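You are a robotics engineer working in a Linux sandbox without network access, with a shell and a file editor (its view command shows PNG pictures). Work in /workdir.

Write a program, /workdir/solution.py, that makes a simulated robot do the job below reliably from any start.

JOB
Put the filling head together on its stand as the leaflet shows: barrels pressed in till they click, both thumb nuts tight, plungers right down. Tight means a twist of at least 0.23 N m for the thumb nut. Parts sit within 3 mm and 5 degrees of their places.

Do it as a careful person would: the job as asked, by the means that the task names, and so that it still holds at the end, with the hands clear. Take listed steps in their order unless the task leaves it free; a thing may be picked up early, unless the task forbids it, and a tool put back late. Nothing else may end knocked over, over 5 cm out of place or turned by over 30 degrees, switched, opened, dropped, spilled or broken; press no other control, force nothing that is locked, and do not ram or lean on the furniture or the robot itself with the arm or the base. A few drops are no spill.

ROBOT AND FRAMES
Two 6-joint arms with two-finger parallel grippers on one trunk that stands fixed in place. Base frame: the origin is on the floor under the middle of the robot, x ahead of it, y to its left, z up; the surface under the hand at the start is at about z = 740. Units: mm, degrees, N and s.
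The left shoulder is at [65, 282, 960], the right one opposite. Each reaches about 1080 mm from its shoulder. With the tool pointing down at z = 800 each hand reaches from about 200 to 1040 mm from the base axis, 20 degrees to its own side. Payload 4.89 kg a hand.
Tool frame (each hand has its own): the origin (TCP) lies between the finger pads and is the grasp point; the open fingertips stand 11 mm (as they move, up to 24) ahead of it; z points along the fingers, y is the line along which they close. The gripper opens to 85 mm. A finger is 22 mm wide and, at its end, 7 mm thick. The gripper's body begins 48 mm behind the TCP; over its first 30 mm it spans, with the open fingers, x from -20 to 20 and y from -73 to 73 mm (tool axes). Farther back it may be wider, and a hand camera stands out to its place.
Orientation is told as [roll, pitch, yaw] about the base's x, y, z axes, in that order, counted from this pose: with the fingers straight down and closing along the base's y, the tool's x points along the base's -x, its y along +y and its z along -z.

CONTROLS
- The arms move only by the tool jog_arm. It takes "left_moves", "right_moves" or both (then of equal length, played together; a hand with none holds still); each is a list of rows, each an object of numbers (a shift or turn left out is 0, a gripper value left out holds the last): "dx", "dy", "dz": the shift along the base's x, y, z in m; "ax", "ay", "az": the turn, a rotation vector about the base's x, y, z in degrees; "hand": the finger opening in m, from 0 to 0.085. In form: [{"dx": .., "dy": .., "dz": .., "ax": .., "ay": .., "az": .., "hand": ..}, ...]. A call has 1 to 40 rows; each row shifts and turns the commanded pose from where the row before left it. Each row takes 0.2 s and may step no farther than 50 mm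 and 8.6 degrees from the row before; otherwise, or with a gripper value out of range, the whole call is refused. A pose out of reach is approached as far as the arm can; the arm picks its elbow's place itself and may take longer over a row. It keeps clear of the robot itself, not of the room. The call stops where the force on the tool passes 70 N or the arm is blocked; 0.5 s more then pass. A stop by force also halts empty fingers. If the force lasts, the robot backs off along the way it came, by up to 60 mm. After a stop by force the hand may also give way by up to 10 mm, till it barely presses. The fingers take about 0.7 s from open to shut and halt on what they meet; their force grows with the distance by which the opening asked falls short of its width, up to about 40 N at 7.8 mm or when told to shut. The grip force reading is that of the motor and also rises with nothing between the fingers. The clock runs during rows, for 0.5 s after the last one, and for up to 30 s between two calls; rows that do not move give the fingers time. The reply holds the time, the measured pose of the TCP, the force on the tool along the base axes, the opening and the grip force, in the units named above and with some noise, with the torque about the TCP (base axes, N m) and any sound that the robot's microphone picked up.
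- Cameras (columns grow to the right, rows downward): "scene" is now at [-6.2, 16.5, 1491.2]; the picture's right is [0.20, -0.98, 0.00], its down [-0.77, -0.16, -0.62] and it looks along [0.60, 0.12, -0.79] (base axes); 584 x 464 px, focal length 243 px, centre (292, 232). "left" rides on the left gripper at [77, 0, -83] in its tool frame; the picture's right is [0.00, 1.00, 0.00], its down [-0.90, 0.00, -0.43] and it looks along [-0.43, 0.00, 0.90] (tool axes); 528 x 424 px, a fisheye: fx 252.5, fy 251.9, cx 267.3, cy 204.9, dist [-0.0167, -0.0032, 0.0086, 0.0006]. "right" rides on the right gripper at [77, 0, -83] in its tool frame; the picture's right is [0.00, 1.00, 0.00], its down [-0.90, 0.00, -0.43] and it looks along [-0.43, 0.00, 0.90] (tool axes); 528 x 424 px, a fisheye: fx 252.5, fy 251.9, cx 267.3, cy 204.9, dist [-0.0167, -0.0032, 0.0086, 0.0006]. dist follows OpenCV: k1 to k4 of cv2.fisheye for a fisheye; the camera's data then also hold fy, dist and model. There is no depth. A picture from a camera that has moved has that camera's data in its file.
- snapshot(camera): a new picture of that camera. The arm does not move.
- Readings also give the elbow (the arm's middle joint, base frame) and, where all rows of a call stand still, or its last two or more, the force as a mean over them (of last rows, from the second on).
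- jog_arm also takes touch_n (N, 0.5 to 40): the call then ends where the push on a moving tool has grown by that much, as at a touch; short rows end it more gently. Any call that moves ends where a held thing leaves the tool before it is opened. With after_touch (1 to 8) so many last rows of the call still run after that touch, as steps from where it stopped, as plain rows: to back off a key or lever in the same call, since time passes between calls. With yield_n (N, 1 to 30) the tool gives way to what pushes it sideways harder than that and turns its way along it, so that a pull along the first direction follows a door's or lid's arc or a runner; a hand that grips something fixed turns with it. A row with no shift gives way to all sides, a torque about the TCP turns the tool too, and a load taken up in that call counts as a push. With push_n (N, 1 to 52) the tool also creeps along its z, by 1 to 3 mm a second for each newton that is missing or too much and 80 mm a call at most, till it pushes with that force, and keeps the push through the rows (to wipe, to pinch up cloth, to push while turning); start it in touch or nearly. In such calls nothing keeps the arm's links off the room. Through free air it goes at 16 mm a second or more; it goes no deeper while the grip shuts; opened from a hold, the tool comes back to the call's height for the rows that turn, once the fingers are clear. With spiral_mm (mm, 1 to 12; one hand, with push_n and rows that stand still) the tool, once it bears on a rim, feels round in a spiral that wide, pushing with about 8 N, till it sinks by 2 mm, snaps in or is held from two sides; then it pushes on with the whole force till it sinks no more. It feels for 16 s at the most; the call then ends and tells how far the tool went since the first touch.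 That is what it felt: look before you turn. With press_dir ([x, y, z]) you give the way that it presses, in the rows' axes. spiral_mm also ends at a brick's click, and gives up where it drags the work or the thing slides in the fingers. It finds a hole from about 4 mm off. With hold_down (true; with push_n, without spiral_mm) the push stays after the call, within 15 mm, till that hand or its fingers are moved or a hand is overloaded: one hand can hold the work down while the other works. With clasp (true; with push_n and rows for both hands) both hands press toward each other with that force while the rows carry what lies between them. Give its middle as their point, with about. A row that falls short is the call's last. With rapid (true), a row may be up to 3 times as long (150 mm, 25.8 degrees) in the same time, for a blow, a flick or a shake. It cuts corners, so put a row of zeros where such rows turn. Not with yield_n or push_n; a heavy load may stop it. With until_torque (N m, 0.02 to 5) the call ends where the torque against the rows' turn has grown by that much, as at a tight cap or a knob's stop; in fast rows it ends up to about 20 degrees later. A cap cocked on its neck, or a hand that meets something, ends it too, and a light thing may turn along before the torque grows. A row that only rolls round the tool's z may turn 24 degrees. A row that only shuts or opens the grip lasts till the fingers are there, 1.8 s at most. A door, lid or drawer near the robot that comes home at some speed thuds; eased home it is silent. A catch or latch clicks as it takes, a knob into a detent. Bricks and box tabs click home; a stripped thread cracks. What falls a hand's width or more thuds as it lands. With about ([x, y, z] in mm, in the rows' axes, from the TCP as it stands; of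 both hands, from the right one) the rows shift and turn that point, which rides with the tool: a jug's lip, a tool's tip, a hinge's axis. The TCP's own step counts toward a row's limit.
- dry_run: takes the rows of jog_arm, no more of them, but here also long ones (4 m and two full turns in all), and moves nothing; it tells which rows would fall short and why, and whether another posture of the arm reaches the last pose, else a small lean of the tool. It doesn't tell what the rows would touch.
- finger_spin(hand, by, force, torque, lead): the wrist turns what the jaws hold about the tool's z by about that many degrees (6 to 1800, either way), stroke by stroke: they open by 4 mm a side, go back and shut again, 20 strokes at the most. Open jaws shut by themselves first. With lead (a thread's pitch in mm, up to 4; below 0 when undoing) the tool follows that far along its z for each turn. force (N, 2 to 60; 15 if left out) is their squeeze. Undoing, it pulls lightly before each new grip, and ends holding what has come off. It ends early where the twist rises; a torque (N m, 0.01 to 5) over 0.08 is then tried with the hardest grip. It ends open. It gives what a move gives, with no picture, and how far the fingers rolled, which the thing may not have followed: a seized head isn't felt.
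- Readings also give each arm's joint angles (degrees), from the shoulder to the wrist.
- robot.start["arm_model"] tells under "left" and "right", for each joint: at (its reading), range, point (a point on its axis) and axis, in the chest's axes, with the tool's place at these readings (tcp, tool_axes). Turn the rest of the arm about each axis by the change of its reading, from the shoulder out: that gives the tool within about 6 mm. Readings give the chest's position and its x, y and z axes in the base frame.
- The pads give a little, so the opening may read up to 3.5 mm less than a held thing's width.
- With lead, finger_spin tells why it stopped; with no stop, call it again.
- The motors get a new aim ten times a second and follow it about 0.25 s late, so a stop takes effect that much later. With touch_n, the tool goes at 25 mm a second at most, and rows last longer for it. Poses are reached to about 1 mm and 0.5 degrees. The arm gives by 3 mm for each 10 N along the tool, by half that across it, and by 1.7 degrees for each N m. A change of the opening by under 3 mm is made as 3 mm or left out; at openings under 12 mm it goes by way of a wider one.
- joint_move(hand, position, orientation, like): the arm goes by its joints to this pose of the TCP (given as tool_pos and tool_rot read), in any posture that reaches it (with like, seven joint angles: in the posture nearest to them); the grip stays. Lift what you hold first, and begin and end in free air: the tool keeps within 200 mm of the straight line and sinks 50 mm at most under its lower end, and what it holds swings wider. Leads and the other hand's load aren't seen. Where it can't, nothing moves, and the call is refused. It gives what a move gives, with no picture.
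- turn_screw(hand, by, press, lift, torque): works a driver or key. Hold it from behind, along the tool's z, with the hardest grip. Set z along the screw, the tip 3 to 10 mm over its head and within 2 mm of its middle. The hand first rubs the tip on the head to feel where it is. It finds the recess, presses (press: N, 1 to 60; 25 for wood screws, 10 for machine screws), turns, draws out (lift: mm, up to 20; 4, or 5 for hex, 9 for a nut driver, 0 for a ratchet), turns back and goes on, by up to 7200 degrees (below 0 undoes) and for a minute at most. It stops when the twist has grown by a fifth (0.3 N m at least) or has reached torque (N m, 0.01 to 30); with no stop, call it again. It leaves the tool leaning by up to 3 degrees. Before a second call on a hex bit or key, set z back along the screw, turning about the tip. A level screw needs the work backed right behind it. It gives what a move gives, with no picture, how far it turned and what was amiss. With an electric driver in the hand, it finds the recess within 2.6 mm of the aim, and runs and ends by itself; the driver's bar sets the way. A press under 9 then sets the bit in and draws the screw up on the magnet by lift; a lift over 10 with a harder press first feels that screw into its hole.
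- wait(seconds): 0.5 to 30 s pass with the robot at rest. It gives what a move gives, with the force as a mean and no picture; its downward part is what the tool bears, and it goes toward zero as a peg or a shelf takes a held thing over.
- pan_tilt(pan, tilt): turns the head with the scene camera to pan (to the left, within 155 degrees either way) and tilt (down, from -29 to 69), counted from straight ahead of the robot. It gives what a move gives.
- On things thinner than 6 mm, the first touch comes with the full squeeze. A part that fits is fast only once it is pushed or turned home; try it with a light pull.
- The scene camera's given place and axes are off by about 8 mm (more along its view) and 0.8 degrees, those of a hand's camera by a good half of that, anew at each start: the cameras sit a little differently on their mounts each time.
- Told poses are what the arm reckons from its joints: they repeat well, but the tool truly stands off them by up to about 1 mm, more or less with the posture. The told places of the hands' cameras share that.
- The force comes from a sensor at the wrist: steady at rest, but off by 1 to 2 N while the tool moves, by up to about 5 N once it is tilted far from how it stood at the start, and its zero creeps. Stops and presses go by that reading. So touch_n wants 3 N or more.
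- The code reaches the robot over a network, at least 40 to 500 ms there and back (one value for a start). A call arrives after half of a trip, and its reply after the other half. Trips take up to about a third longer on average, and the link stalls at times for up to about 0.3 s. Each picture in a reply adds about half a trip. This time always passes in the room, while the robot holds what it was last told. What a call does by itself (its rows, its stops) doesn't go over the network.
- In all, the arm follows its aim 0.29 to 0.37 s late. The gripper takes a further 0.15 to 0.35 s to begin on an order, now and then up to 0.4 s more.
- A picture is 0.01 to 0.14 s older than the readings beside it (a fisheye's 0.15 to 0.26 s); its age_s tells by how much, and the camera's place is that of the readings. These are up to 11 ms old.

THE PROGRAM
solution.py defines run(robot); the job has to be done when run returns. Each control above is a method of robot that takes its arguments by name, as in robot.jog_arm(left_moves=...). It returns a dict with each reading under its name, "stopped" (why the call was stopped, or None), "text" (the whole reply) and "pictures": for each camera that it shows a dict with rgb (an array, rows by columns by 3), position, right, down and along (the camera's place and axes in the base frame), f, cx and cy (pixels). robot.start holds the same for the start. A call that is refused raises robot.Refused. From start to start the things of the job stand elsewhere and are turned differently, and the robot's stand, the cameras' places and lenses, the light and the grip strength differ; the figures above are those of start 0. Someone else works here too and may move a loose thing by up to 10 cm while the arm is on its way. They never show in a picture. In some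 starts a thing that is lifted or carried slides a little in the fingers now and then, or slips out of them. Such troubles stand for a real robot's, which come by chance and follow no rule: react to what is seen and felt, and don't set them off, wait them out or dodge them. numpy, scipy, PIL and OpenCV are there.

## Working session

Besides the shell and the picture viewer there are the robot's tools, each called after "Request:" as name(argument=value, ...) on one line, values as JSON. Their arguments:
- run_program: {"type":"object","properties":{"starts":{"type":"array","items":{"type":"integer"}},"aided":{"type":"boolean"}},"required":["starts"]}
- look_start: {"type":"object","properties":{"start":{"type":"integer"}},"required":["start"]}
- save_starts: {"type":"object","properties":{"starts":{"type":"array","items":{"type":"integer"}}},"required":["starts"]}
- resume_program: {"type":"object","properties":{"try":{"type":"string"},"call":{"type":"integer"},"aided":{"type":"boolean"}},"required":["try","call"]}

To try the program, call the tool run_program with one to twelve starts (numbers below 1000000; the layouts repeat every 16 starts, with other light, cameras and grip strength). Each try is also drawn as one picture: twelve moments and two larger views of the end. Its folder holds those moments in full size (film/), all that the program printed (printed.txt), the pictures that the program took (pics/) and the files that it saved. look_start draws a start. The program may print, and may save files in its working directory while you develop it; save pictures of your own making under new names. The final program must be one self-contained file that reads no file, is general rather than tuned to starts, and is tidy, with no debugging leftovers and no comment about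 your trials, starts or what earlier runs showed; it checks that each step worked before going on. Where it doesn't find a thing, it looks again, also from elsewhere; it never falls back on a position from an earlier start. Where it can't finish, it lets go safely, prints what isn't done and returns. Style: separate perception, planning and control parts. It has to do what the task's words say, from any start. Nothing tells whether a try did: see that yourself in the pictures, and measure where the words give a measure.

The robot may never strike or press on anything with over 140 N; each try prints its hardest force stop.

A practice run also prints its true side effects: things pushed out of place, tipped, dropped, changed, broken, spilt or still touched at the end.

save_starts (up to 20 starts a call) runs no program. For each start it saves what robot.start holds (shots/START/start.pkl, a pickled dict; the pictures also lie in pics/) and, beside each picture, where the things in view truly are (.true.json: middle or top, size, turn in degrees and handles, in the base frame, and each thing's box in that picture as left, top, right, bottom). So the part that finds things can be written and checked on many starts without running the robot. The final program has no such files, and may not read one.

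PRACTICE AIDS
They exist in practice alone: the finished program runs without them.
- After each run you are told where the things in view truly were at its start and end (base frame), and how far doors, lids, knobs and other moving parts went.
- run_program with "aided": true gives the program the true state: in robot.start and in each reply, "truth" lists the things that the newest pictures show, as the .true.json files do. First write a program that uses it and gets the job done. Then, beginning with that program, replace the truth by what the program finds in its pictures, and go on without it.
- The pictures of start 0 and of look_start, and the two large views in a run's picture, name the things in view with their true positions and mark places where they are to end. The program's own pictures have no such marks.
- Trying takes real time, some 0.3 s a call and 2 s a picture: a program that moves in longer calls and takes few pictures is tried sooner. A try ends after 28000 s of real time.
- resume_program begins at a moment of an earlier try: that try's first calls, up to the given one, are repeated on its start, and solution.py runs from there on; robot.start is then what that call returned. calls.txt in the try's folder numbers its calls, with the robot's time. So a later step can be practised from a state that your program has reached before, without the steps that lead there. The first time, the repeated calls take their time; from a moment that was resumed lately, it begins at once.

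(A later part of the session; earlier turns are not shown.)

```bash
cd /workdir && cat src/a_math.py src/b_models.py
```

```text
"""Puts the filling head together on its stand: nozzles, barrels, guide plate, thumb nuts, plungers.

The file runs from geometry and models through perception and planning to control and the job itself.
Lengths are in mm and angles in degrees, in the robot's base frame unless a name says otherwise.
"""
import heapq
from collections import namedtuple
from contextlib import contextmanager
from copy import copy
from functools import cached_property, lru_cache
from itertools import product

import cv2
import numpy as np
from scipy.ndimage import gaussian_filter, map_coordinates
from scipy.spatial.transform import Rotation

# ======================================================================================================
# Geometry
# ======================================================================================================

X, Y, Z = np.eye(3)
TOOL_DOWN = np.diag([-1.0, 1.0, -1.0])


def norm(v):
    return np.sqrt(np.sum(np.square(v), axis=-1))


def unit(v):
    v = np.asarray(v, float)
    return v / (norm(v)[..., None] + 1e-12)


def cross(a, b):
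    return np.array([a[1] * b[2] - a[2] * b[1], a[2] * b[0] - a[0] * b[2], a[0] * b[1] - a[1] * b[0]])


def turn(rotation_vector):
    return cv2.Rodrigues(np.radians(np.asarray(rotation_vector, float)))[0]


def rotvec(matrix):
    return Rotation.from_matrix(matrix).as_rotvec(degrees=True)


def heading(deg):
    return np.array([np.cos(np.radians(deg)), np.sin(np.radians(deg)), 0.0])


def bearing(v):
    return float(np.degrees(np.arctan2(v[1], v[0])))


def angle(a, b):
    return float(np.degrees(np.arctan2(norm(cross(a, b)), np.dot(a, b))))


def angle_about(a, b, axis):
    return float(np.degrees(np.arctan2(cross(a, b) @ axis, a @ b - (a @ axis) * (b @ axis))))


def wrap(deg):
    return (deg + 180.0) % 360.0 - 180.0


def swing(a, b):
    """The shortest rotation that takes direction a to direction b."""
    axis = cross(a, b)
    return turn((unit(axis) if norm(axis) > 1e-9 else axes_along(a)[:, 0]) * angle(a, b))


def axes_from(z, y):
    """Right-handed axes (as columns) with this z and, as nearly as can be, this y."""
    z = unit(z)
    x = unit(cross(y, z))
    return np.column_stack([x, cross(z, x), z])


def axes_along(z):
    return axes_from(z, Y if abs(unit(z)[1]) < 0.8 else X)


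def spread(half, spacing):
    """Evenly spaced values that fill the span from -half to half, about so far apart."""
    count = max(1, int(round(2 * half / spacing)))
    return ((np.arange(count) + 0.5) / count * 2 - 1) * half


def grid(*values):
    return np.stack(np.meshgrid(*values, indexing="ij"), axis=-1).reshape(-1, len(values))


def directions(middle, reach, spacing):
    """Directions, about so many degrees apart, within that angle of the middle one."""
    depth = 1 - np.cos(np.radians(reach))
    count = int(2 * np.pi * depth / np.radians(spacing) ** 2)
    z, phase = 1 - depth * (np.arange(count) + 0.5) / count, np.arange(count) * np.pi * (3 - np.sqrt(5))
    return np.column_stack([np.sqrt(1 - z * z) * np.cos(phase), np.sqrt(1 - z * z) * np.sin(phase), z]) @ axes_along(middle).T


class Pose:
    """A rigid placement: position p, and axes as the columns of R."""

    def __init__(self, p=(0, 0, 0), R=None):
        self.p = np.array(p, float)
        self.R = np.eye(3) if R is None else np.array(R, float)

    def __mul__(self, other):
        return Pose(self.p + self.R @ other.p, self.R @ other.R)

    def inverse(self):
        return Pose(-self.R.T @ self.p, self.R.T)

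    def to_world(self, points):
        return np.asarray(points, float) @ self.R.T + self.p

    def to_local(self, points):
        return (np.asarray(points, float) - self.p) @ self.R

    def shifted(self, shift):
        return Pose(self.p + shift, self.R)

    def nudged(self, step):
        """Moved by step[:3] and turned by step[3:], both in its own axes."""
        return self * Pose(step[:3], turn(step[3:6]))

    @property
    def axis(self):
        return self.R[:, 2]


class Solid:
    """A convex body about its middle; half holds its half sizes along its own axes."""

    def __init__(self, pose, half):
        self.pose, self.half = pose, np.array(half, float)

    def moved(self, pose):
        return type(self)(pose * self.pose, self.half)

    def grown(self, margin):
        return type(self)(self.pose, self.half + margin)

    @cached_property
    def corners(self):
        return self.pose.to_world(grid(*[(-1, 1)] * 3) * self.half)

    def distance(self, points):
        """From each point to the surface; below zero inside."""
        excess = self._excess(self.pose.to_local(points))
        return norm(np.maximum(excess, 0)) + np.minimum(excess.max(axis=-1), 0)

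    def entry(self, eye, rays):
        """How many lengths of each ray lie between the eye and the body; infinite where it misses."""
        near, far = self._span(self.pose.to_local(eye), rays @ self.pose.R + 1e-12)
        return np.where((near < far) & (far > 0), near, np.inf)

    def edges(self, eye, spacing):
        """Points on its edges and outline as seen from the eye, and the edges' directions there."""
        points, tangents = self._edges(self.pose.to_local(eye), spacing)
        return self.pose.to_world(points), tangents @ self.pose.R.T


class Box(Solid):
    def _excess(self, points):
        return np.abs(points) - self.half

    def _span(self, eye, rays):
        a, b = (-self.half - eye) / rays, (self.half - eye) / rays
        return np.minimum(a, b).max(axis=-1), np.maximum(a, b).min(axis=-1)

    def _edges(self, eye, spacing):
        lines = [grid(*[spread(h, spacing) if k == along else (-h, h) for k, h in enumerate(self.half)])
                 for along in range(3)]
        return np.vstack(lines), np.repeat(np.eye(3), [len(line) for line in lines], axis=0)

    def skin(self, spacing):
        points = grid(*[np.linspace(-h, h, int(np.ceil(2 * h / spacing)) + 1) for h in self.half])
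        return self.pose.to_world(points[self._excess(points).max(axis=1) > -1e-6])


class Cylinder(Solid):
    def _excess(self, points):
        return np.stack([norm(points[..., :2]) - self.half[0], np.abs(points[..., 2]) - self.half[2]], axis=-1)

    def _span(self, eye, rays):
        radius, _, length = self.half
        (x, y, z), (dx, dy, dz) = np.moveaxis(eye, -1, 0), np.moveaxis(rays, -1, 0)
        a, b = dx * dx + dy * dy, dx * x + dy * y
        root = np.sqrt(np.maximum(b * b - a * (x * x + y * y - radius ** 2), 0))
        low, high = (-length - z) / dz, (length - z) / dz
        return (np.maximum((-b - root) / a, np.minimum(low, high)),
                np.minimum((-b + root) / a, np.maximum(low, high)))

    def _ring(self, spacing):
        phase = np.radians(spread(180, min(45, np.degrees(spacing / self.half[0]))))
        return np.column_stack([np.cos(phase), np.sin(phase), 0 * phase])

    def _edges(self, eye, spacing):
        radius, _, length = self.half
        ring, heights = self._ring(spacing), np.outer(spread(length, spacing), Z)
        aside = np.degrees(np.arccos(min(1.0, radius / (norm(eye[:2]) + 1e-9))))
        rims = [radius * ring + end * length * Z for end in (-1, 1)]
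        flanks = [heights + radius * heading(bearing(eye) + side * aside) for side in (-1, 1)]
        return np.vstack(rims + flanks), np.vstack([np.cross(Z, ring)] * 2 + [np.tile(Z, (2 * len(heights), 1))])

    def skin(self, spacing):
        radius, _, length = self.half
        heights = np.linspace(-length, length, int(np.ceil(2 * length / spacing)) + 1)
        wall = [radius * self._ring(spacing) + z * Z for z in heights]
        caps = [r * self._ring(spacing * radius / r) + z * Z
                for r in np.arange(radius - spacing, 1, -spacing) for z in (-length, length)]
        return self.pose.to_world(np.vstack(wall + caps))


def block(x, y, half_x, half_y, bottom, top):
    return Box(Pose([x, y, (bottom + top) / 2]), [half_x, half_y, (top - bottom) / 2])


def post(x, y, radius, bottom, top):
    return Cylinder(Pose([x, y, (bottom + top) / 2]), [radius, radius, (top - bottom) / 2])


def placed(solids, pose):
    return [solid.moved(pose) for solid in solids]


def unhidden(points, eye, solids):
    """Which points the eye sees past the solids; one that lies on a solid's surface counts as seen."""
    rays = points - eye
    limit = 1 - 0.6 / norm(rays)
    seen = np.ones(len(points), bool)
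    for solid in solids:
        seen &= solid.grown(-0.05).entry(eye, rays) > limit
    return seen


def robust_step(residuals, values, prior, spreads, scale):
    """Improves the values of a nearly linear least-squares problem that has outliers and a Gaussian prior."""
    errors = residuals(values)
    slopes = np.column_stack([(residuals(values + 0.01 * e) - errors) / 0.01 for e in np.eye(len(values))])
    stiffness, step = (scale / np.asarray(spreads, float)) ** 2, np.zeros(len(values))
    for width in scale * np.array([4, 3, 2, 1.5, 1, 1, 1, 1]):
        weighted = slopes / (1 + ((errors + slopes @ step) / width) ** 2)[:, None]
        step = np.linalg.solve(weighted.T @ slopes + np.diag(stiffness),
                               -weighted.T @ errors - stiffness * (values - prior))
    return values + step


# ======================================================================================================
# Models: the station, the parts and the gripper
# ======================================================================================================

TABLE_HEIGHT = 740.0

# The station's frame stands on the table under the middle hole of the shelf, with x to the rear.
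HOLE_YS = (0, -42, 42)
STUD_YS = (-94, 94)
SHELF_TOP, POST_TOP, STUD_TOP = 72, 140, 164
PLATE_REST = Pose([-120, 0, 20])
PEGS = [np.array([10, 215 + y, 4]) for y in (-44, 0, 44)]
PLUNGER_SLOTS = [np.array([10, -215 + y, 6]) for y in (-44, 0, 44)]

# Solids, and the rims of the holes in them as flat discs.
Shape = namedtuple("Shape", "solids holes")
STAND = Shape(
    [block(0, 0, 45, 112, 0, 10), block(0, 0, 20, 84, 62, SHELF_TOP)]
    + [block(0, y, 12, 10, 10, POST_TOP) for y in STUD_YS] + [post(0, y, 4, POST_TOP, STUD_TOP) for y in STUD_YS],
    [post(0, y, 6.7, SHELF_TOP, SHELF_TOP) for y in HOLE_YS])
NOZZLE_RACK = Shape([block(-80, 215, 18, 78, 0, 3), block(-80, 215, 16, 62, 3, 46)],
                    [post(-80, 215 + y, 6.5, 46, 46) for y in (-44, 0, 44)])
PEG_PLATE = Shape([block(10, 215, 18, 78, 0, 4)] + [post(x, y, 7.6, z, 18) for x, y, z in PEGS], [])
PLUNGER_RACK = Shape([block(10, -215, 18, 78, 0, 3), block(10, -215, 16, 62, 3, 26)],
                     [post(x, y, 8.6, 26, 26) for x, y, _ in PLUNGER_SLOTS])
LANDMARKS = [STAND, NOZZLE_RACK, PEG_PLATE, PLUNGER_RACK]
FIXED_SOLIDS = ([solid for fixture in LANDMARKS for solid in fixture.solids]
                + [block(0, 0, 25, 64, 10, 16), block(-120, 0, 22, 95, 0, 3)]
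                + [block(-120, y, 18, 5, 3, 16) for y in (-66, 66)])

LEAFLET_HALF_WIDTH, LEAFLET_HALF_DEPTH, LEAFLET_HEIGHT = 210, 96.5, 265


def leaf(side):
    """One of the two leaves of a tent card that stands about its frame's origin and faces along -x."""
    lean = np.degrees(np.arctan2(LEAFLET_HALF_DEPTH, LEAFLET_HEIGHT))
    half = [1, LEAFLET_HALF_WIDTH, np.hypot(LEAFLET_HALF_DEPTH, LEAFLET_HEIGHT) / 2]
    return Box(Pose([side * (LEAFLET_HALF_DEPTH / 2 - 1), 0, LEAFLET_HEIGHT / 2], turn(-side * lean * Y)), half)


LEAFLET = Shape([leaf(-1), leaf(1)], [])


class Kind:
    """A kind of part. Its frame lies at its middle, with z up as it sits in the filling head.

    solids: the first is the body that is gripped; so many as painted tells have the kind's colour.
    looks: its shape as its edges show in a picture, which chamfers make slimmer.
    tilts: those of its axis in which it rests on a table; layings: those in which it may be let go there.
    seats: its places in the station's frame; entry: how far over its seat it first meets a rim.
    """

    def __init__(self, name, solids, painted, looks, tilts, layings, seats, entry):
        self.name, self.solids, self.painted, self.looks = name, solids, solids[:painted], looks
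        self.tilts, self.layings = tilts, layings
        self.seats, self.entry = [np.array(seat, float) for seat in seats], entry
        self.body = solids[0]
        self.round, self.reversible = isinstance(self.body, Cylinder), len(solids) == 1
        self.width, self.size = 2 * self.body.half[0], self.body.half.max()
        self.grain = self.body.half.prod() ** (1 / 3) / 6
        self.skin = np.vstack([solid.skin(5) for solid in solids])
        for hole in looks.holes:
            self.skin = self.skin[norm((self.skin - hole.pose.p)[:, :2]) > hole.half[0] + 0.5]
        self.reach = self.skin[:, 2].max()
        self.blob = np.average([solid.pose.p for solid in self.painted], axis=0,
                               weights=[solid.half[0] * solid.half[2] for solid in self.painted])

    def height(self, axes):
        """How far its middle stands above its lowest point."""
        return -(self.skin @ axes[2]).min()


def turned(*sections):
    """The solids of a round part, from its sections (radius, bottom, top)."""
    return [post(0, 0, *section) for section in sections]


def rims(radius, heights, ys=(0,)):
    return [post(0, y, radius, z, z) for y in ys for z in heights]


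NOZZLE = Kind(
    "nozzle", turned((14, 11, 27), (6, 1, 11), (3.5, -3, 1), (1.5, -27, -3)), painted=3,
    looks=Shape(turned((13.5, 11.2, 27), (5.8, 1, 11.2), (1.5, -26.5, 1)), []),
    tilts=(89.5, 72, 180), layings=(89.5, 55, 180), seats=[(0, y, 61) for y in HOLE_YS], entry=38)
BARREL = Kind(
    "barrel", turned((11, -40, 40)), painted=1,
    looks=Shape(turned((11, -39.5, 39.5)), []),
    tilts=(90, 0), layings=(90, 0), seats=[(0, y, 118) for y in HOLE_YS], entry=10)
PLATE = Kind(
    "guide plate", [block(0, 0, 18, 108, -4, 4)], painted=1,
    looks=Shape([block(0, 0, 18, 108, -3, 3)], rims(11.5, [-3, 3], HOLE_YS) + rims(4.4, [-3, 3], STUD_YS)),
    tilts=(0,), layings=(0, 20, -20, 40, -40), seats=[(0, 0, POST_TOP + 4)], entry=24)
NUT = Kind(
    "thumb nut", turned((14, -3, 8.5), (8.5, -8.5, -3)), painted=2,
    looks=Shape(turned((13.5, -3.5, 9), (8.5, -8.3, -3.5)), rims(4.2, [-8.3, 9])),
    tilts=(0, 180, 90), layings=(0, 90, 180), seats=[(0, y, POST_TOP + 16.5) for y in STUD_YS], entry=16)
PLUNGER = Kind(
    "plunger", turned((11, 43, 57), (3, -41, 43), (8, 6, 11), (8, -57, -41)), painted=1,
    looks=Shape(turned((10.3, 43.2, 57.5), (3, -41, 43.2), (8, 6.5, 11.5), (8.2, -54.8, -41)), []),
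    tilts=(88.3,), layings=(88.3, 60), seats=[(0, y, 135) for y in HOLE_YS], entry=80)
KINDS = [NOZZLE, BARREL, PLATE, NUT, PLUNGER]
RACKED = {BARREL: [peg + 40 * Z for peg in PEGS], PLATE: [PLATE_REST.p],
          PLUNGER: [slot + 57 * Z for slot in PLUNGER_SLOTS]}


class Part:
    """One part: where it is believed to be, and the number of the seat in which it is fitted."""

    def __init__(self, kind, pose):
        self.kind, self.pose, self.seat = kind, pose, None

    @property
    def solids(self):
        return placed(self.kind.solids, self.pose)

    @contextmanager
    def supposed_at(self, pose):
        kept, self.pose = self.pose, pose
        yield
        self.pose = kept


class Scene:
    """All that is known to stand on the table."""

    def __init__(self, station):
        self.station = station
        self.fixtures = placed(FIXED_SOLIDS, station)
        self.surroundings, self.clutter, self.parts = [], [], []
        self.bounds = np.array([[-400, -560], [380, 560]], float)

    @property
    def table(self):
        return self.station.p[2]

    def seat(self, kind, index):
        return self.station * Pose(kind.seats[index])

    def open_seats(self, kind):
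        """The seats of this kind that are empty, if the parts that go in before it are all fitted."""
        fitted = [(part.kind, part.seat) for part in self.parts]
        ready = all((earlier, index) in fitted for earlier in KINDS[:KINDS.index(kind)] for index in range(len(earlier.seats)))
        return [index for index in range(len(kind.seats)) if ready and (kind, index) not in fitted]

    def loose(self, kind):
        return [part for part in self.parts if part.kind is kind and part.seat is None]

    def part_solids(self, without=()):
        return [solid for part in self.parts if part not in without for solid in part.solids]

    def solids(self, without=()):
        return self.fixtures + self.surroundings + self.part_solids(without)

    def obstacles(self, without=()):
        """The solids to keep clear of, with a wide berth for what is no part of the job."""
        clutter = [box for box in self.clutter if all(box.distance(part.pose.p) > 0 for part in self.parts)]
        return self.fixtures + [solid.grown(5) for solid in self.surroundings] + clutter + self.part_solids(without)


def bar(start, end, half_width, half_thickness):
    """A flat link between two points of the tool's y-z plane."""
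    start, end = np.r_[0, start], np.r_[0, end]
    along = end - start
    return Box(Pose((start + end) / 2, axes_from(along, cross(along, X))),
               [half_width, half_thickness, norm(along) / 2 + 4])


WIDEST = 85.0
PAD_HALF_WIDTH, PAD_LENGTH = 11.0, 37.5


def fingertip(opening):
    """How far the fingertips stand ahead of the TCP."""
    return np.sqrt(57.5 ** 2 - (min(opening, WIDEST) / 2 - 5.7) ** 2) - 33


@lru_cache(maxsize=None)
def finger_solids(opening):
    tip, gap = fingertip(opening), opening / 2
    elbow = np.interp(opening, [28, WIDEST], [59.5, 62]), np.interp(opening, [0, 28, WIDEST], [-63, -71, -87])
    solids = []
    for side in (-1, 1):
        inner, outer = (side * (gap + 7.5), tip - 44.5), (side * (gap + 25.5), tip - 51)
        solids += [block(0, side * (gap + 3.75), PAD_HALF_WIDTH, 3.75, tip - PAD_LENGTH, tip),
                   block(0, side * (gap + 10.5), 8, 3, tip - 42, tip - 6),
                   bar(inner, outer, 13.5, 6.5),
                   bar(outer, (side * elbow[0], elbow[1]), 13.5, 6.5),
                   bar(inner, (side * 13.2, -77.5), 19.5, 6.5)]
    return solids


PALM_SOLIDS = [block(0, 0, 20, 20, -80, -50), block(0, 0, 25, 36, -100, -64), post(0, 0, 38, -145, -92)]
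MOUNTED_SOLIDS = [block(-43, 0, 12, 15, -120, -80), block(55, 0, 25, 16, -128, -102),
                  Box(Pose([85, 0, -99], turn(-25.5 * Y)), [23, 23, 21])]
```

```bash
cd /workdir && cat src/c_camera.py src/d_station.py
```

```text
# ======================================================================================================
# Perception: cameras and colours
# ======================================================================================================

TABLE_COLOUR = np.array([0.235, 0.330, 0.435])


class Camera:
    """The fisheye camera on one hand: its lens, its place on the tool and its colour balance."""

    def __init__(self, picture, tool):
        self.size = picture["rgb"].shape[1::-1]
        self.focal = np.array([picture["f"], picture["fy"]])
        self.centre = np.array([picture["cx"], picture["cy"]])
        self.distortion = np.r_[np.asarray(picture["dist"])[::-1], 1]
        told = Pose(picture["position"], axes_from(picture["along"], picture["down"]))
        self.mount = tool.inverse() * told
        self.arm_error = np.zeros(3)
        self.gains, self.table_level = np.ones(3), 380.0
        offsets = (grid(*map(np.arange, self.size)) - self.centre) / self.focal
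        angles = np.linspace(0, 1.5, 300)
        off_axis = np.interp(norm(offsets), angles * np.polyval(self.distortion, angles ** 2), angles)[:, None]
        rays = np.hstack([unit(offsets) * np.sin(off_axis), np.cos(off_axis)])
        self.rays = rays.reshape(*self.size, 3).transpose(1, 0, 2)
        self.field = self.rays[..., 2] > np.cos(np.radians(58))

    def pixels(self, points):
        """Where points, given in the camera's axes, appear."""
        radius = norm(points[..., :2]) + 1e-9
        off_axis = np.arctan2(radius, points[..., 2])
        bent = off_axis * np.polyval(self.distortion, np.minimum(off_axis, 1.5) ** 2)
        return points[..., :2] * (bent / radius)[..., None] * self.focal + self.centre

    def depth_map(self, solids):
        """For each pixel the distance to the nearest of the solids, which are given in the camera's axes."""
        depth = np.full(self.field.shape, np.inf)
        for solid in solids:
            outline = self.pixels(solid.edges(np.zeros(3), max(solid.half.max() / 4, 3))[0])
            low = np.clip(outline.min(axis=0) - 12, 0, self.size).astype(int)
            high = np.clip(outline.max(axis=0) + 12, 0, self.size).astype(int)
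            window = slice(low[1], high[1]), slice(low[0], high[0])
            depth[window] = np.minimum(depth[window], solid.entry(np.zeros(3), self.rays[window]))
        return depth


def ramp(value, low, high):
    return np.clip((value - low) / (high - low), 0, 1)


def sample(image, pixels, how=cv2.INTER_LINEAR):
    """The image's values at the pixels; zero outside it."""
    flat = pixels.reshape(-1, 2).astype(np.float32)
    padded = np.resize(flat, (len(flat) // 1024 + 1, 1024, 2))
    values = cv2.remap(np.asarray(image, np.float32), padded, None, how).reshape(-1, *image.shape[2:])
    return values[:len(flat)].reshape(pixels.shape[:-1] + image.shape[2:])


class View:
    """One picture, with the tool's pose, the fingers' opening and the other arm's solids when it was taken."""

    def __init__(self, camera, picture, tool, opening, other_arm=()):
        self.camera, self.tool, self.opening, self.other_arm = camera, tool, opening, other_arm
        self.rgb = np.asarray(picture["rgb"], np.float32)
        self._balance()
        self.rgb = cv2.GaussianBlur(self.rgb, (0, 0), 0.7)

    @property
    def pose(self):
        return self.tool.shifted(self.camera.arm_error) * self.camera.mount

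    def project(self, points):
        return self.camera.pixels(self.pose.to_local(points))

    def _balance(self):
        """Takes the camera's colour cast out by the table's blue, where enough of that is in view."""
        rays = self.camera.rays[::4, ::4] @ self.pose.R.T
        colours = cv2.blur(self.rgb, (3, 3))[::4, ::4][rays[..., 2] < -0.4]
        red, green, blue = colours.T
        colours = colours[(blue > 1.3 * red) & (blue > 1.1 * green) & (blue > 60) & (blue < 245)]
        if len(colours) > 1000:
            self.camera.gains = TABLE_COLOUR / np.median(colours / colours.sum(axis=1, keepdims=True), axis=0)
            self.camera.table_level = float(np.median(colours.sum(axis=1)))
        self.rgb, self.table_level = self.rgb * self.camera.gains.astype(np.float32), self.camera.table_level

    def depth_map(self, solids):
        return self.camera.depth_map(placed(solids, self.pose.inverse()))

    def hand_solids(self, margin):
        return [solid.grown(margin) for solid in finger_solids(round(self.opening)) + PALM_SOLIDS[:2]]

    def clear_of_hand(self, margin):
        """Mask of the pixels that show the room, and not the gripper or the lens's rim."""
        solids = placed(self.hand_solids(margin), self.camera.mount.inverse())
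        return self.camera.field & np.isinf(self.camera.depth_map(solids))

    @cached_property
    def hand_depth(self):
        """The distance to the robot's own body for each pixel, and zero outside the lens's field."""
        depth = self.camera.depth_map(placed(self.hand_solids(0.5), self.camera.mount.inverse()))
        return np.where(self.camera.field, np.minimum(depth, self.depth_map(self.other_arm)), 0).astype(np.float32)

    def sees(self, points, slack=0):
        return sample(self.hand_depth, self.project(points), cv2.INTER_NEAREST) > norm(points - self.pose.p) - slack

    def colour(self, kind):
        """For each pixel, from 0 to 1, how much it looks like that kind of part; with None, like the table."""
        rgb = cv2.medianBlur(self.rgb, 5) if kind is PLATE else self.rgb
        total = rgb.sum(axis=2)
        red, green, blue = np.moveaxis(rgb / (total[..., None] + 20), 2, 0)
        if kind is NOZZLE:
            pale = ramp(green - np.maximum(red, blue), 0.03, 0.05)
            return np.maximum(ramp(green - blue, -0.04, 0.02) * ramp(green - red, 0.09, 0.15), pale)
        if kind is BARREL:
            amber = (ramp(red - blue, 0.005, 0.035) * ramp(green - blue, 0.20, 0.15) * ramp(red - green, 0.16, 0.12)
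                     * ramp(red - green, -0.015, 0.005))
            return cv2.morphologyEx(amber, cv2.MORPH_CLOSE, np.ones((5, 5)))
        if kind is NUT:
            brass = ramp(green - blue, 0.05, 0.11) * ramp(red - green, -0.12, -0.07) * ramp(red - green, 0.22, 0.17)
            glare, shade = ramp(total, 560, 620), ramp(blue - green, 0.06, 0.03) * ramp(total, 300, 240)
            return np.maximum(brass, 0.6 * np.maximum(glare, shade))
        if kind is PLUNGER:
            return ramp(red - green, 0.07, 0.14) * ramp(green - blue, 0.09, 0.05)
        if kind is PLATE:
            dark = ramp(total / self.table_level, 0.85, 0.62) * ramp(green - red, 0.075, 0.055)
            return dark * ramp(blue - green, -0.01, 0.055)
        return ramp(blue - red, 0.06, 0.11) * ramp(blue - green, 0.0, 0.03) * ramp(green - red, 0.03, 0.05)


class EdgeMatch:
    """Points on a model's edges, and where those edges are found in one view."""

    STEP = 0.25

    def __init__(self, view, points, tangents, usable):
        """The points are where the edges are expected; usable masks the pixels that may be searched."""
        self.view = view
        pixels = view.project(points)
        along = view.project(points + 0.5 * tangents) - pixels
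        self.index = np.flatnonzero((sample(usable, pixels) > 0.99) & (norm(along) > 0.08))
        self.pixels = pixels[self.index]
        self.normals = unit(along[self.index]) @ [[0, 1], [-1, 0]]

    def keep(self, mask):
        self.index, self.pixels, self.normals = self.index[mask], self.pixels[mask], self.normals[mask]

    def _contrast(self, reach):
        offsets = np.arange(-reach - 0.5, reach + 0.6, self.STEP)
        line = sample(self.view.rgb, self.pixels[:, None] + offsets[:, None] * self.normals[:, None], cv2.INTER_CUBIC)
        return offsets[2:-2], norm(line[:, 4:] - line[:, :-4])

    def slide(self, reach):
        """Shifts all points together to where they lie on the most edges."""
        offsets, contrast = self._contrast(1.5 * reach)
        shifts = grid(*[np.arange(-reach, reach + 0.1, 0.75)] * 2)
        columns = np.round((self.normals @ shifts.T - offsets[0]) / self.STEP).astype(int)
        support = np.take_along_axis(np.sqrt(np.minimum(contrast, 60)), columns, axis=1)
        self.pixels = self.pixels + shifts[support.sum(axis=0).argmax()]

    def snap(self, reach, least=10):
        """Moves each point across its edge onto the nearest strong step in the picture, or drops it."""
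        offsets, contrast = self._contrast(reach)
        before, middle, after = contrast[:, :-2], contrast[:, 1:-1], contrast[:, 2:]
        merit = middle * (middle > after) * (middle >= before) * np.exp(-0.5 * (offsets[1:-1] / reach) ** 2)
        best = np.arange(len(merit)), merit.argmax(axis=1)
        fine = (before[best] - after[best]) / (before[best] - 2 * middle[best] + after[best] - 1e-6) / 2
        self.pixels = self.pixels + (offsets[best[1] + 1] + self.STEP * fine)[:, None] * self.normals
        self.keep(merit[best] > least)

    def errors(self, points, pose):
        """In pixels across the edges, for these model points seen by the camera at this pose."""
        shown = self.view.camera.pixels(pose.to_local(points[self.index]))
        return np.sum((shown - self.pixels) * self.normals, axis=1)


def visible_edges(shape, eye, hiders, spacing):
    points, tangents = map(np.vstack, zip(*[solid.edges(eye, spacing) for solid in shape.solids + shape.holes]))
    seen = unhidden(points, eye, hiders)
    return points[seen], tangents[seen]


def fit_edges(shape, pose, views, hiders, spreads, reaches, spacing, pivot=None):
    """Refines the pose of a body, whose shape is given in its own frame, on its edges.

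    The spreads tell how far it may be off, in shifts along and turns about the axes of pivot.
    Returns the pose and the share of the expected edges that are found in their places.
    """
    pivot = pivot or pose
    offset, values, share = pivot.inverse() * pose, np.zeros(6), 0.0

    def residuals(trial):
        to_body = (pivot.nudged(trial) * offset).inverse()
        return np.concatenate([match.errors(points, to_body * match.view.pose) for match, points in found])

    for reach in reaches:
        found, expected = [], 10
        for view in views:
            points, tangents = visible_edges(shape, pose.to_local(view.pose.p), shape.solids, spacing)
            shown = pose.to_world(points)
            seen = unhidden(shown, view.pose.p, hiders) & view.sees(shown)
            match = EdgeMatch(view, shown[seen], tangents[seen] @ pose.R.T, view.camera.field)
            if len(match.index) > 5:
                expected += len(match.index)
                match.snap(reach)
                found.append((match, points[seen]))
        if found:
            values = robust_step(residuals, values, 0, spreads, 0.4 + reach / 8)
            pose, share = pivot.nudged(values) * offset, np.exp(-(residuals(values) / 0.8) ** 2).sum() / expected
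    return pose, share
# ======================================================================================================
# Perception: the station
# ======================================================================================================

class TableMap:
    """A grid on the table, seen from above."""

    def __init__(self, frame, low, high, cell):
        self.frame, self.cell = frame, cell
        self.xs, self.ys = (np.arange(a, b, cell) for a, b in zip(low, high))
        self.shape = len(self.xs), len(self.ys)

    def points(self, height):
        return self.frame.to_world(grid(self.xs, self.ys, [height])).reshape(*self.shape, 3)

    def place(self, index):
        return self.frame.to_world([self.xs[index[0]], self.ys[index[1]], 0])


def find_station_roughly(views):
    """The station's frame to within a centimetre or so, and a score near 1 where the match is good."""
    cell = 5.0
    table = TableMap(Pose([0, 0, TABLE_HEIGHT]), (150, -750), (1150, 750), cell)
    tops = [solid for solid in FIXED_SOLIDS + [Box(PLATE_REST, [18, 108, 4])] if solid.half[:2].prod() > 900]
    heights = [0] + [solid.pose.p[2] + solid.half[2] for solid in tops]
    masks = [view.clear_of_hand(8) for view in views]
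    signs = [mask * (1 - 2 * view.colour(None)) for view, mask in zip(views, masks)]
    layers = []
    for height in heights:
        pixels = [view.project(table.points(height)) for view in views]
        layers.append(sum(map(sample, signs, pixels)) / np.maximum(1, sum(map(sample, masks, pixels))))
    patch = TableMap(Pose(), (-350, -350), (351, 351), cell).points(0)
    best = -np.inf, None
    for yaw in range(-45, 46, 3):
        local = patch @ turn(yaw * Z)
        gaps = np.array([solid.distance(local + solid.pose.p[2] * Z) for solid in tops])
        around = ((gaps.min(axis=0) > 8) & (gaps.min(axis=0) < 35)).astype(float)
        kernels = [-around / around.sum()] + list((gaps < 0) / np.sum(gaps < 0))
        score = sum(cv2.filter2D(layer, -1, kernel, borderType=cv2.BORDER_CONSTANT)
                    for layer, kernel in zip(layers, kernels))
        if score.max() > best[0]:
            best = score.max(), Pose(table.place(np.unravel_index(score.argmax(), score.shape)), turn(yaw * Z))
    return best[1], best[0]


def calibrate(views, rough):
    """Fits the station's frame and the cameras' mounts to the fixtures' edges.

    Returns the frame and, for the worse camera, the share of the expected edges that lie within a pixel.
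    """
    cameras = list(dict.fromkeys(view.camera for view in views))
    mounts = [camera.mount for camera in cameras]
    spreads = [30, 30, 1, 5] + [7, 7, 7, 0.5, 0.5, 0.5, 0.4, 0.4, 0.4] * len(cameras)
    values = np.zeros(len(spreads))

    def apply(trial):
        for camera, mount, own in zip(cameras, mounts, trial[4:].reshape(-1, 9)):
            camera.mount, camera.arm_error = mount.nudged(own), own[6:]
        return rough.nudged(np.r_[trial[:3], 0, 0, trial[3]])

    def residuals(trial):
        frame = apply(trial)
        return np.concatenate([match.errors(points, frame.inverse() * match.view.pose) for match, points, _ in found])

    for slide, reach in ((15, 2), (8, 2), (4, 2), (0, 2), (0, 1.5)):
        station, found = apply(values), []
        usable = {camera: next(view for view in views if view.camera is camera).clear_of_hand(2 + slide / 3)
                  for camera in cameras}
        for view, fixture in product(views, LANDMARKS):
            points, tangents = visible_edges(fixture, station.to_local(view.pose.p), FIXED_SOLIDS, 5)
            match = EdgeMatch(view, station.to_world(points), tangents @ station.R.T, usable[view.camera])
            expected = len(match.index)
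            if expected > 40:
                if slide:
                    match.slide(slide)
                match.snap(reach)
                found.append((match, points, expected))
        if not found:
            return rough, 0.0
        values = robust_step(residuals, values, 0, spreads, 0.4 + slide / 12)
    station, tally = apply(values), {camera: np.array([0, 1]) for camera in cameras}
    for match, points, expected in found:
        tally[match.view.camera] += np.sum(np.abs(match.errors(points, station.inverse() * match.view.pose)) < 1), expected
    return station, min(hits / expected for hits, expected in tally.values())


class Evidence:
    """What some views show of one kind's colour (None: the table's), where nothing known hides or explains it."""

    def __init__(self, kind, views, scene, without=(), margin=0):
        self.kind, self.hiders = kind, [solid.grown(margin) for solid in scene.solids(without)]
        twins = [solid.moved(part.pose).grown(1.5) for part in scene.parts
                 if part.kind is kind and part not in without for solid in kind.painted]
        self.layers = {view: self._layer(view, twins) for view in views}

    def _layer(self, view, twins):
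        depth = np.minimum(np.minimum(view.depth_map(self.hiders), view.hand_depth), 1e4)
        return np.dstack([2 * view.colour(self.kind) - 1, depth * np.isinf(view.depth_map(twins))]).astype(np.float32)

    def of(self, views):
        """The same, from these views alone."""
        part = copy(self)
        part.layers = {view: self.layers[view] for view in views}
        return part

    def votes(self, points):
        """For each point the sum of the views' votes, from -1 to 1 each, and how many views see it."""
        total, count = np.zeros((2,) + points.shape[:-1])
        for view, layer in self.layers.items():
            local = view.pose.to_local(points)
            vote, depth = np.moveaxis(sample(layer, view.camera.pixels(local), cv2.INTER_NEAREST), -1, 0)
            seen = depth > norm(local) - 3
            total += vote * seen
            count += seen
        return total, count


def table_bounds(table, bare):
    """The rectangle (low and high corner, in the station's frame) in which the table's top shows."""
    xs, ys = table.xs[bare.sum(axis=1) * table.cell > 150], table.ys[bare.sum(axis=0) * table.cell > 150]
    return np.array([[xs.min(), ys.min()], [xs.max(), ys.max()]])


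def find_leaflets(scene, views, table, covered):
    """Tent cards, from their footprints among the covered cells, each then fitted to its edges."""
    patch = TableMap(Pose(), (-260, -260), (261, 261), table.cell).points(0)
    footprint = block(0, 0, LEAFLET_HALF_DEPTH, LEAFLET_HALF_WIDTH, -99, 99)
    covered, solids = covered.astype(np.float32), []
    for _ in range(2):
        best = 0.9, None
        for yaw in range(-40, 41, 2):
            local = patch @ turn(yaw * Z)
            gap = footprint.distance(local)
            border = (np.abs(gap) < 20) & (local[..., 0] < 50)
            inner, outer = border & (gap < 0), border & (gap > 0)
            kernel = 0.5 * inner / inner.sum() + 0.5 * (gap < 0) / np.sum(gap < 0) - outer / outer.sum()
            score = cv2.filter2D(covered, -1, kernel, borderType=cv2.BORDER_CONSTANT)
            if score.max() > best[0]:
                place = table.place(np.unravel_index(score.argmax(), score.shape))
                best = score.max(), Pose(place, scene.station.R @ turn(yaw * Z))
        if best[1] is None:
            break
        covered[footprint.moved(best[1]).distance(table.points(0)) < 10] = 0
        pose, _ = fit_edges(LEAFLET, best[1], views, scene.fixtures, [5, 5, 0.01, 0.01, 0.01, 1.5], (5, 3), 12)
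        solids += placed(LEAFLET.solids, pose)
    return solids


def find_surroundings(scene, views):
    """Enters the table's extent, the wall behind it and the leaflets into the scene."""
    table = TableMap(scene.station, (-500, -900), (500, 700), 4.0)
    total, count = Evidence(None, views, scene).votes(table.points(0))
    bare = total + count > 1.5
    scene.bounds = table_bounds(table, total > 0.7 * count + 0.1)
    on_table = (table.xs <= scene.bounds[1, 0])[:, None] & (table.ys <= scene.bounds[1, 1])
    wall = block(scene.bounds[1, 0] + 50, 0, 50, 1500, 0, 1500).moved(scene.station)
    scene.surroundings = [wall] + find_leaflets(scene, views, table, (1.0 - 2 * bare) * (count > 0) * on_table)


def find_clutter(scene, views):
    """Enters a box over each patch of the table that something unknown covers."""
    table = TableMap(scene.station, scene.bounds[0] + 25, scene.bounds[1] - 25, 4.0)
    points = table.points(0)
    total, count = Evidence(None, views, scene, margin=4).votes(points)
    covered = (total + count < 0.5) & (count > 1)
    for card in scene.surroundings[1:]:
        covered &= card.distance(points) > 110 * (card.pose.to_local(points)[..., 0] * card.pose.axis[0] > 0) + 12
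    covered = cv2.morphologyEx(covered.astype(np.uint8), cv2.MORPH_OPEN, np.ones((4, 4)))
    scene.clutter = []
    for column, row, columns, rows, _ in cv2.connectedComponentsWithStats(covered)[2][1:]:
        half = np.array([rows, columns]) * table.cell / 2
        box = block(table.xs[row] + half[0] - 2, table.ys[column] + half[1] - 2, *(half + 3), 0, 85)
        scene.clutter.append(box.moved(scene.station))


def align_to_stand(view, scene, without=()):
    """Takes the arm's error out of a view, so that the stand and the parts fitted to it appear in their places."""
    fitted = [part for part in scene.parts if part.seat is not None]
    solids = [solid for part in fitted for solid in placed(part.kind.looks.solids, scene.station.inverse() * part.pose)]
    pose, _ = fit_edges(Shape(STAND.solids + solids, STAND.holes), scene.station, [view],
                        scene.part_solids(fitted + list(without)), [0.25] * 3 + [1e-3] * 3, (2, 1.5), 4)
    view.tool = view.tool.shifted(scene.station.p - pose.p)
    return view
```

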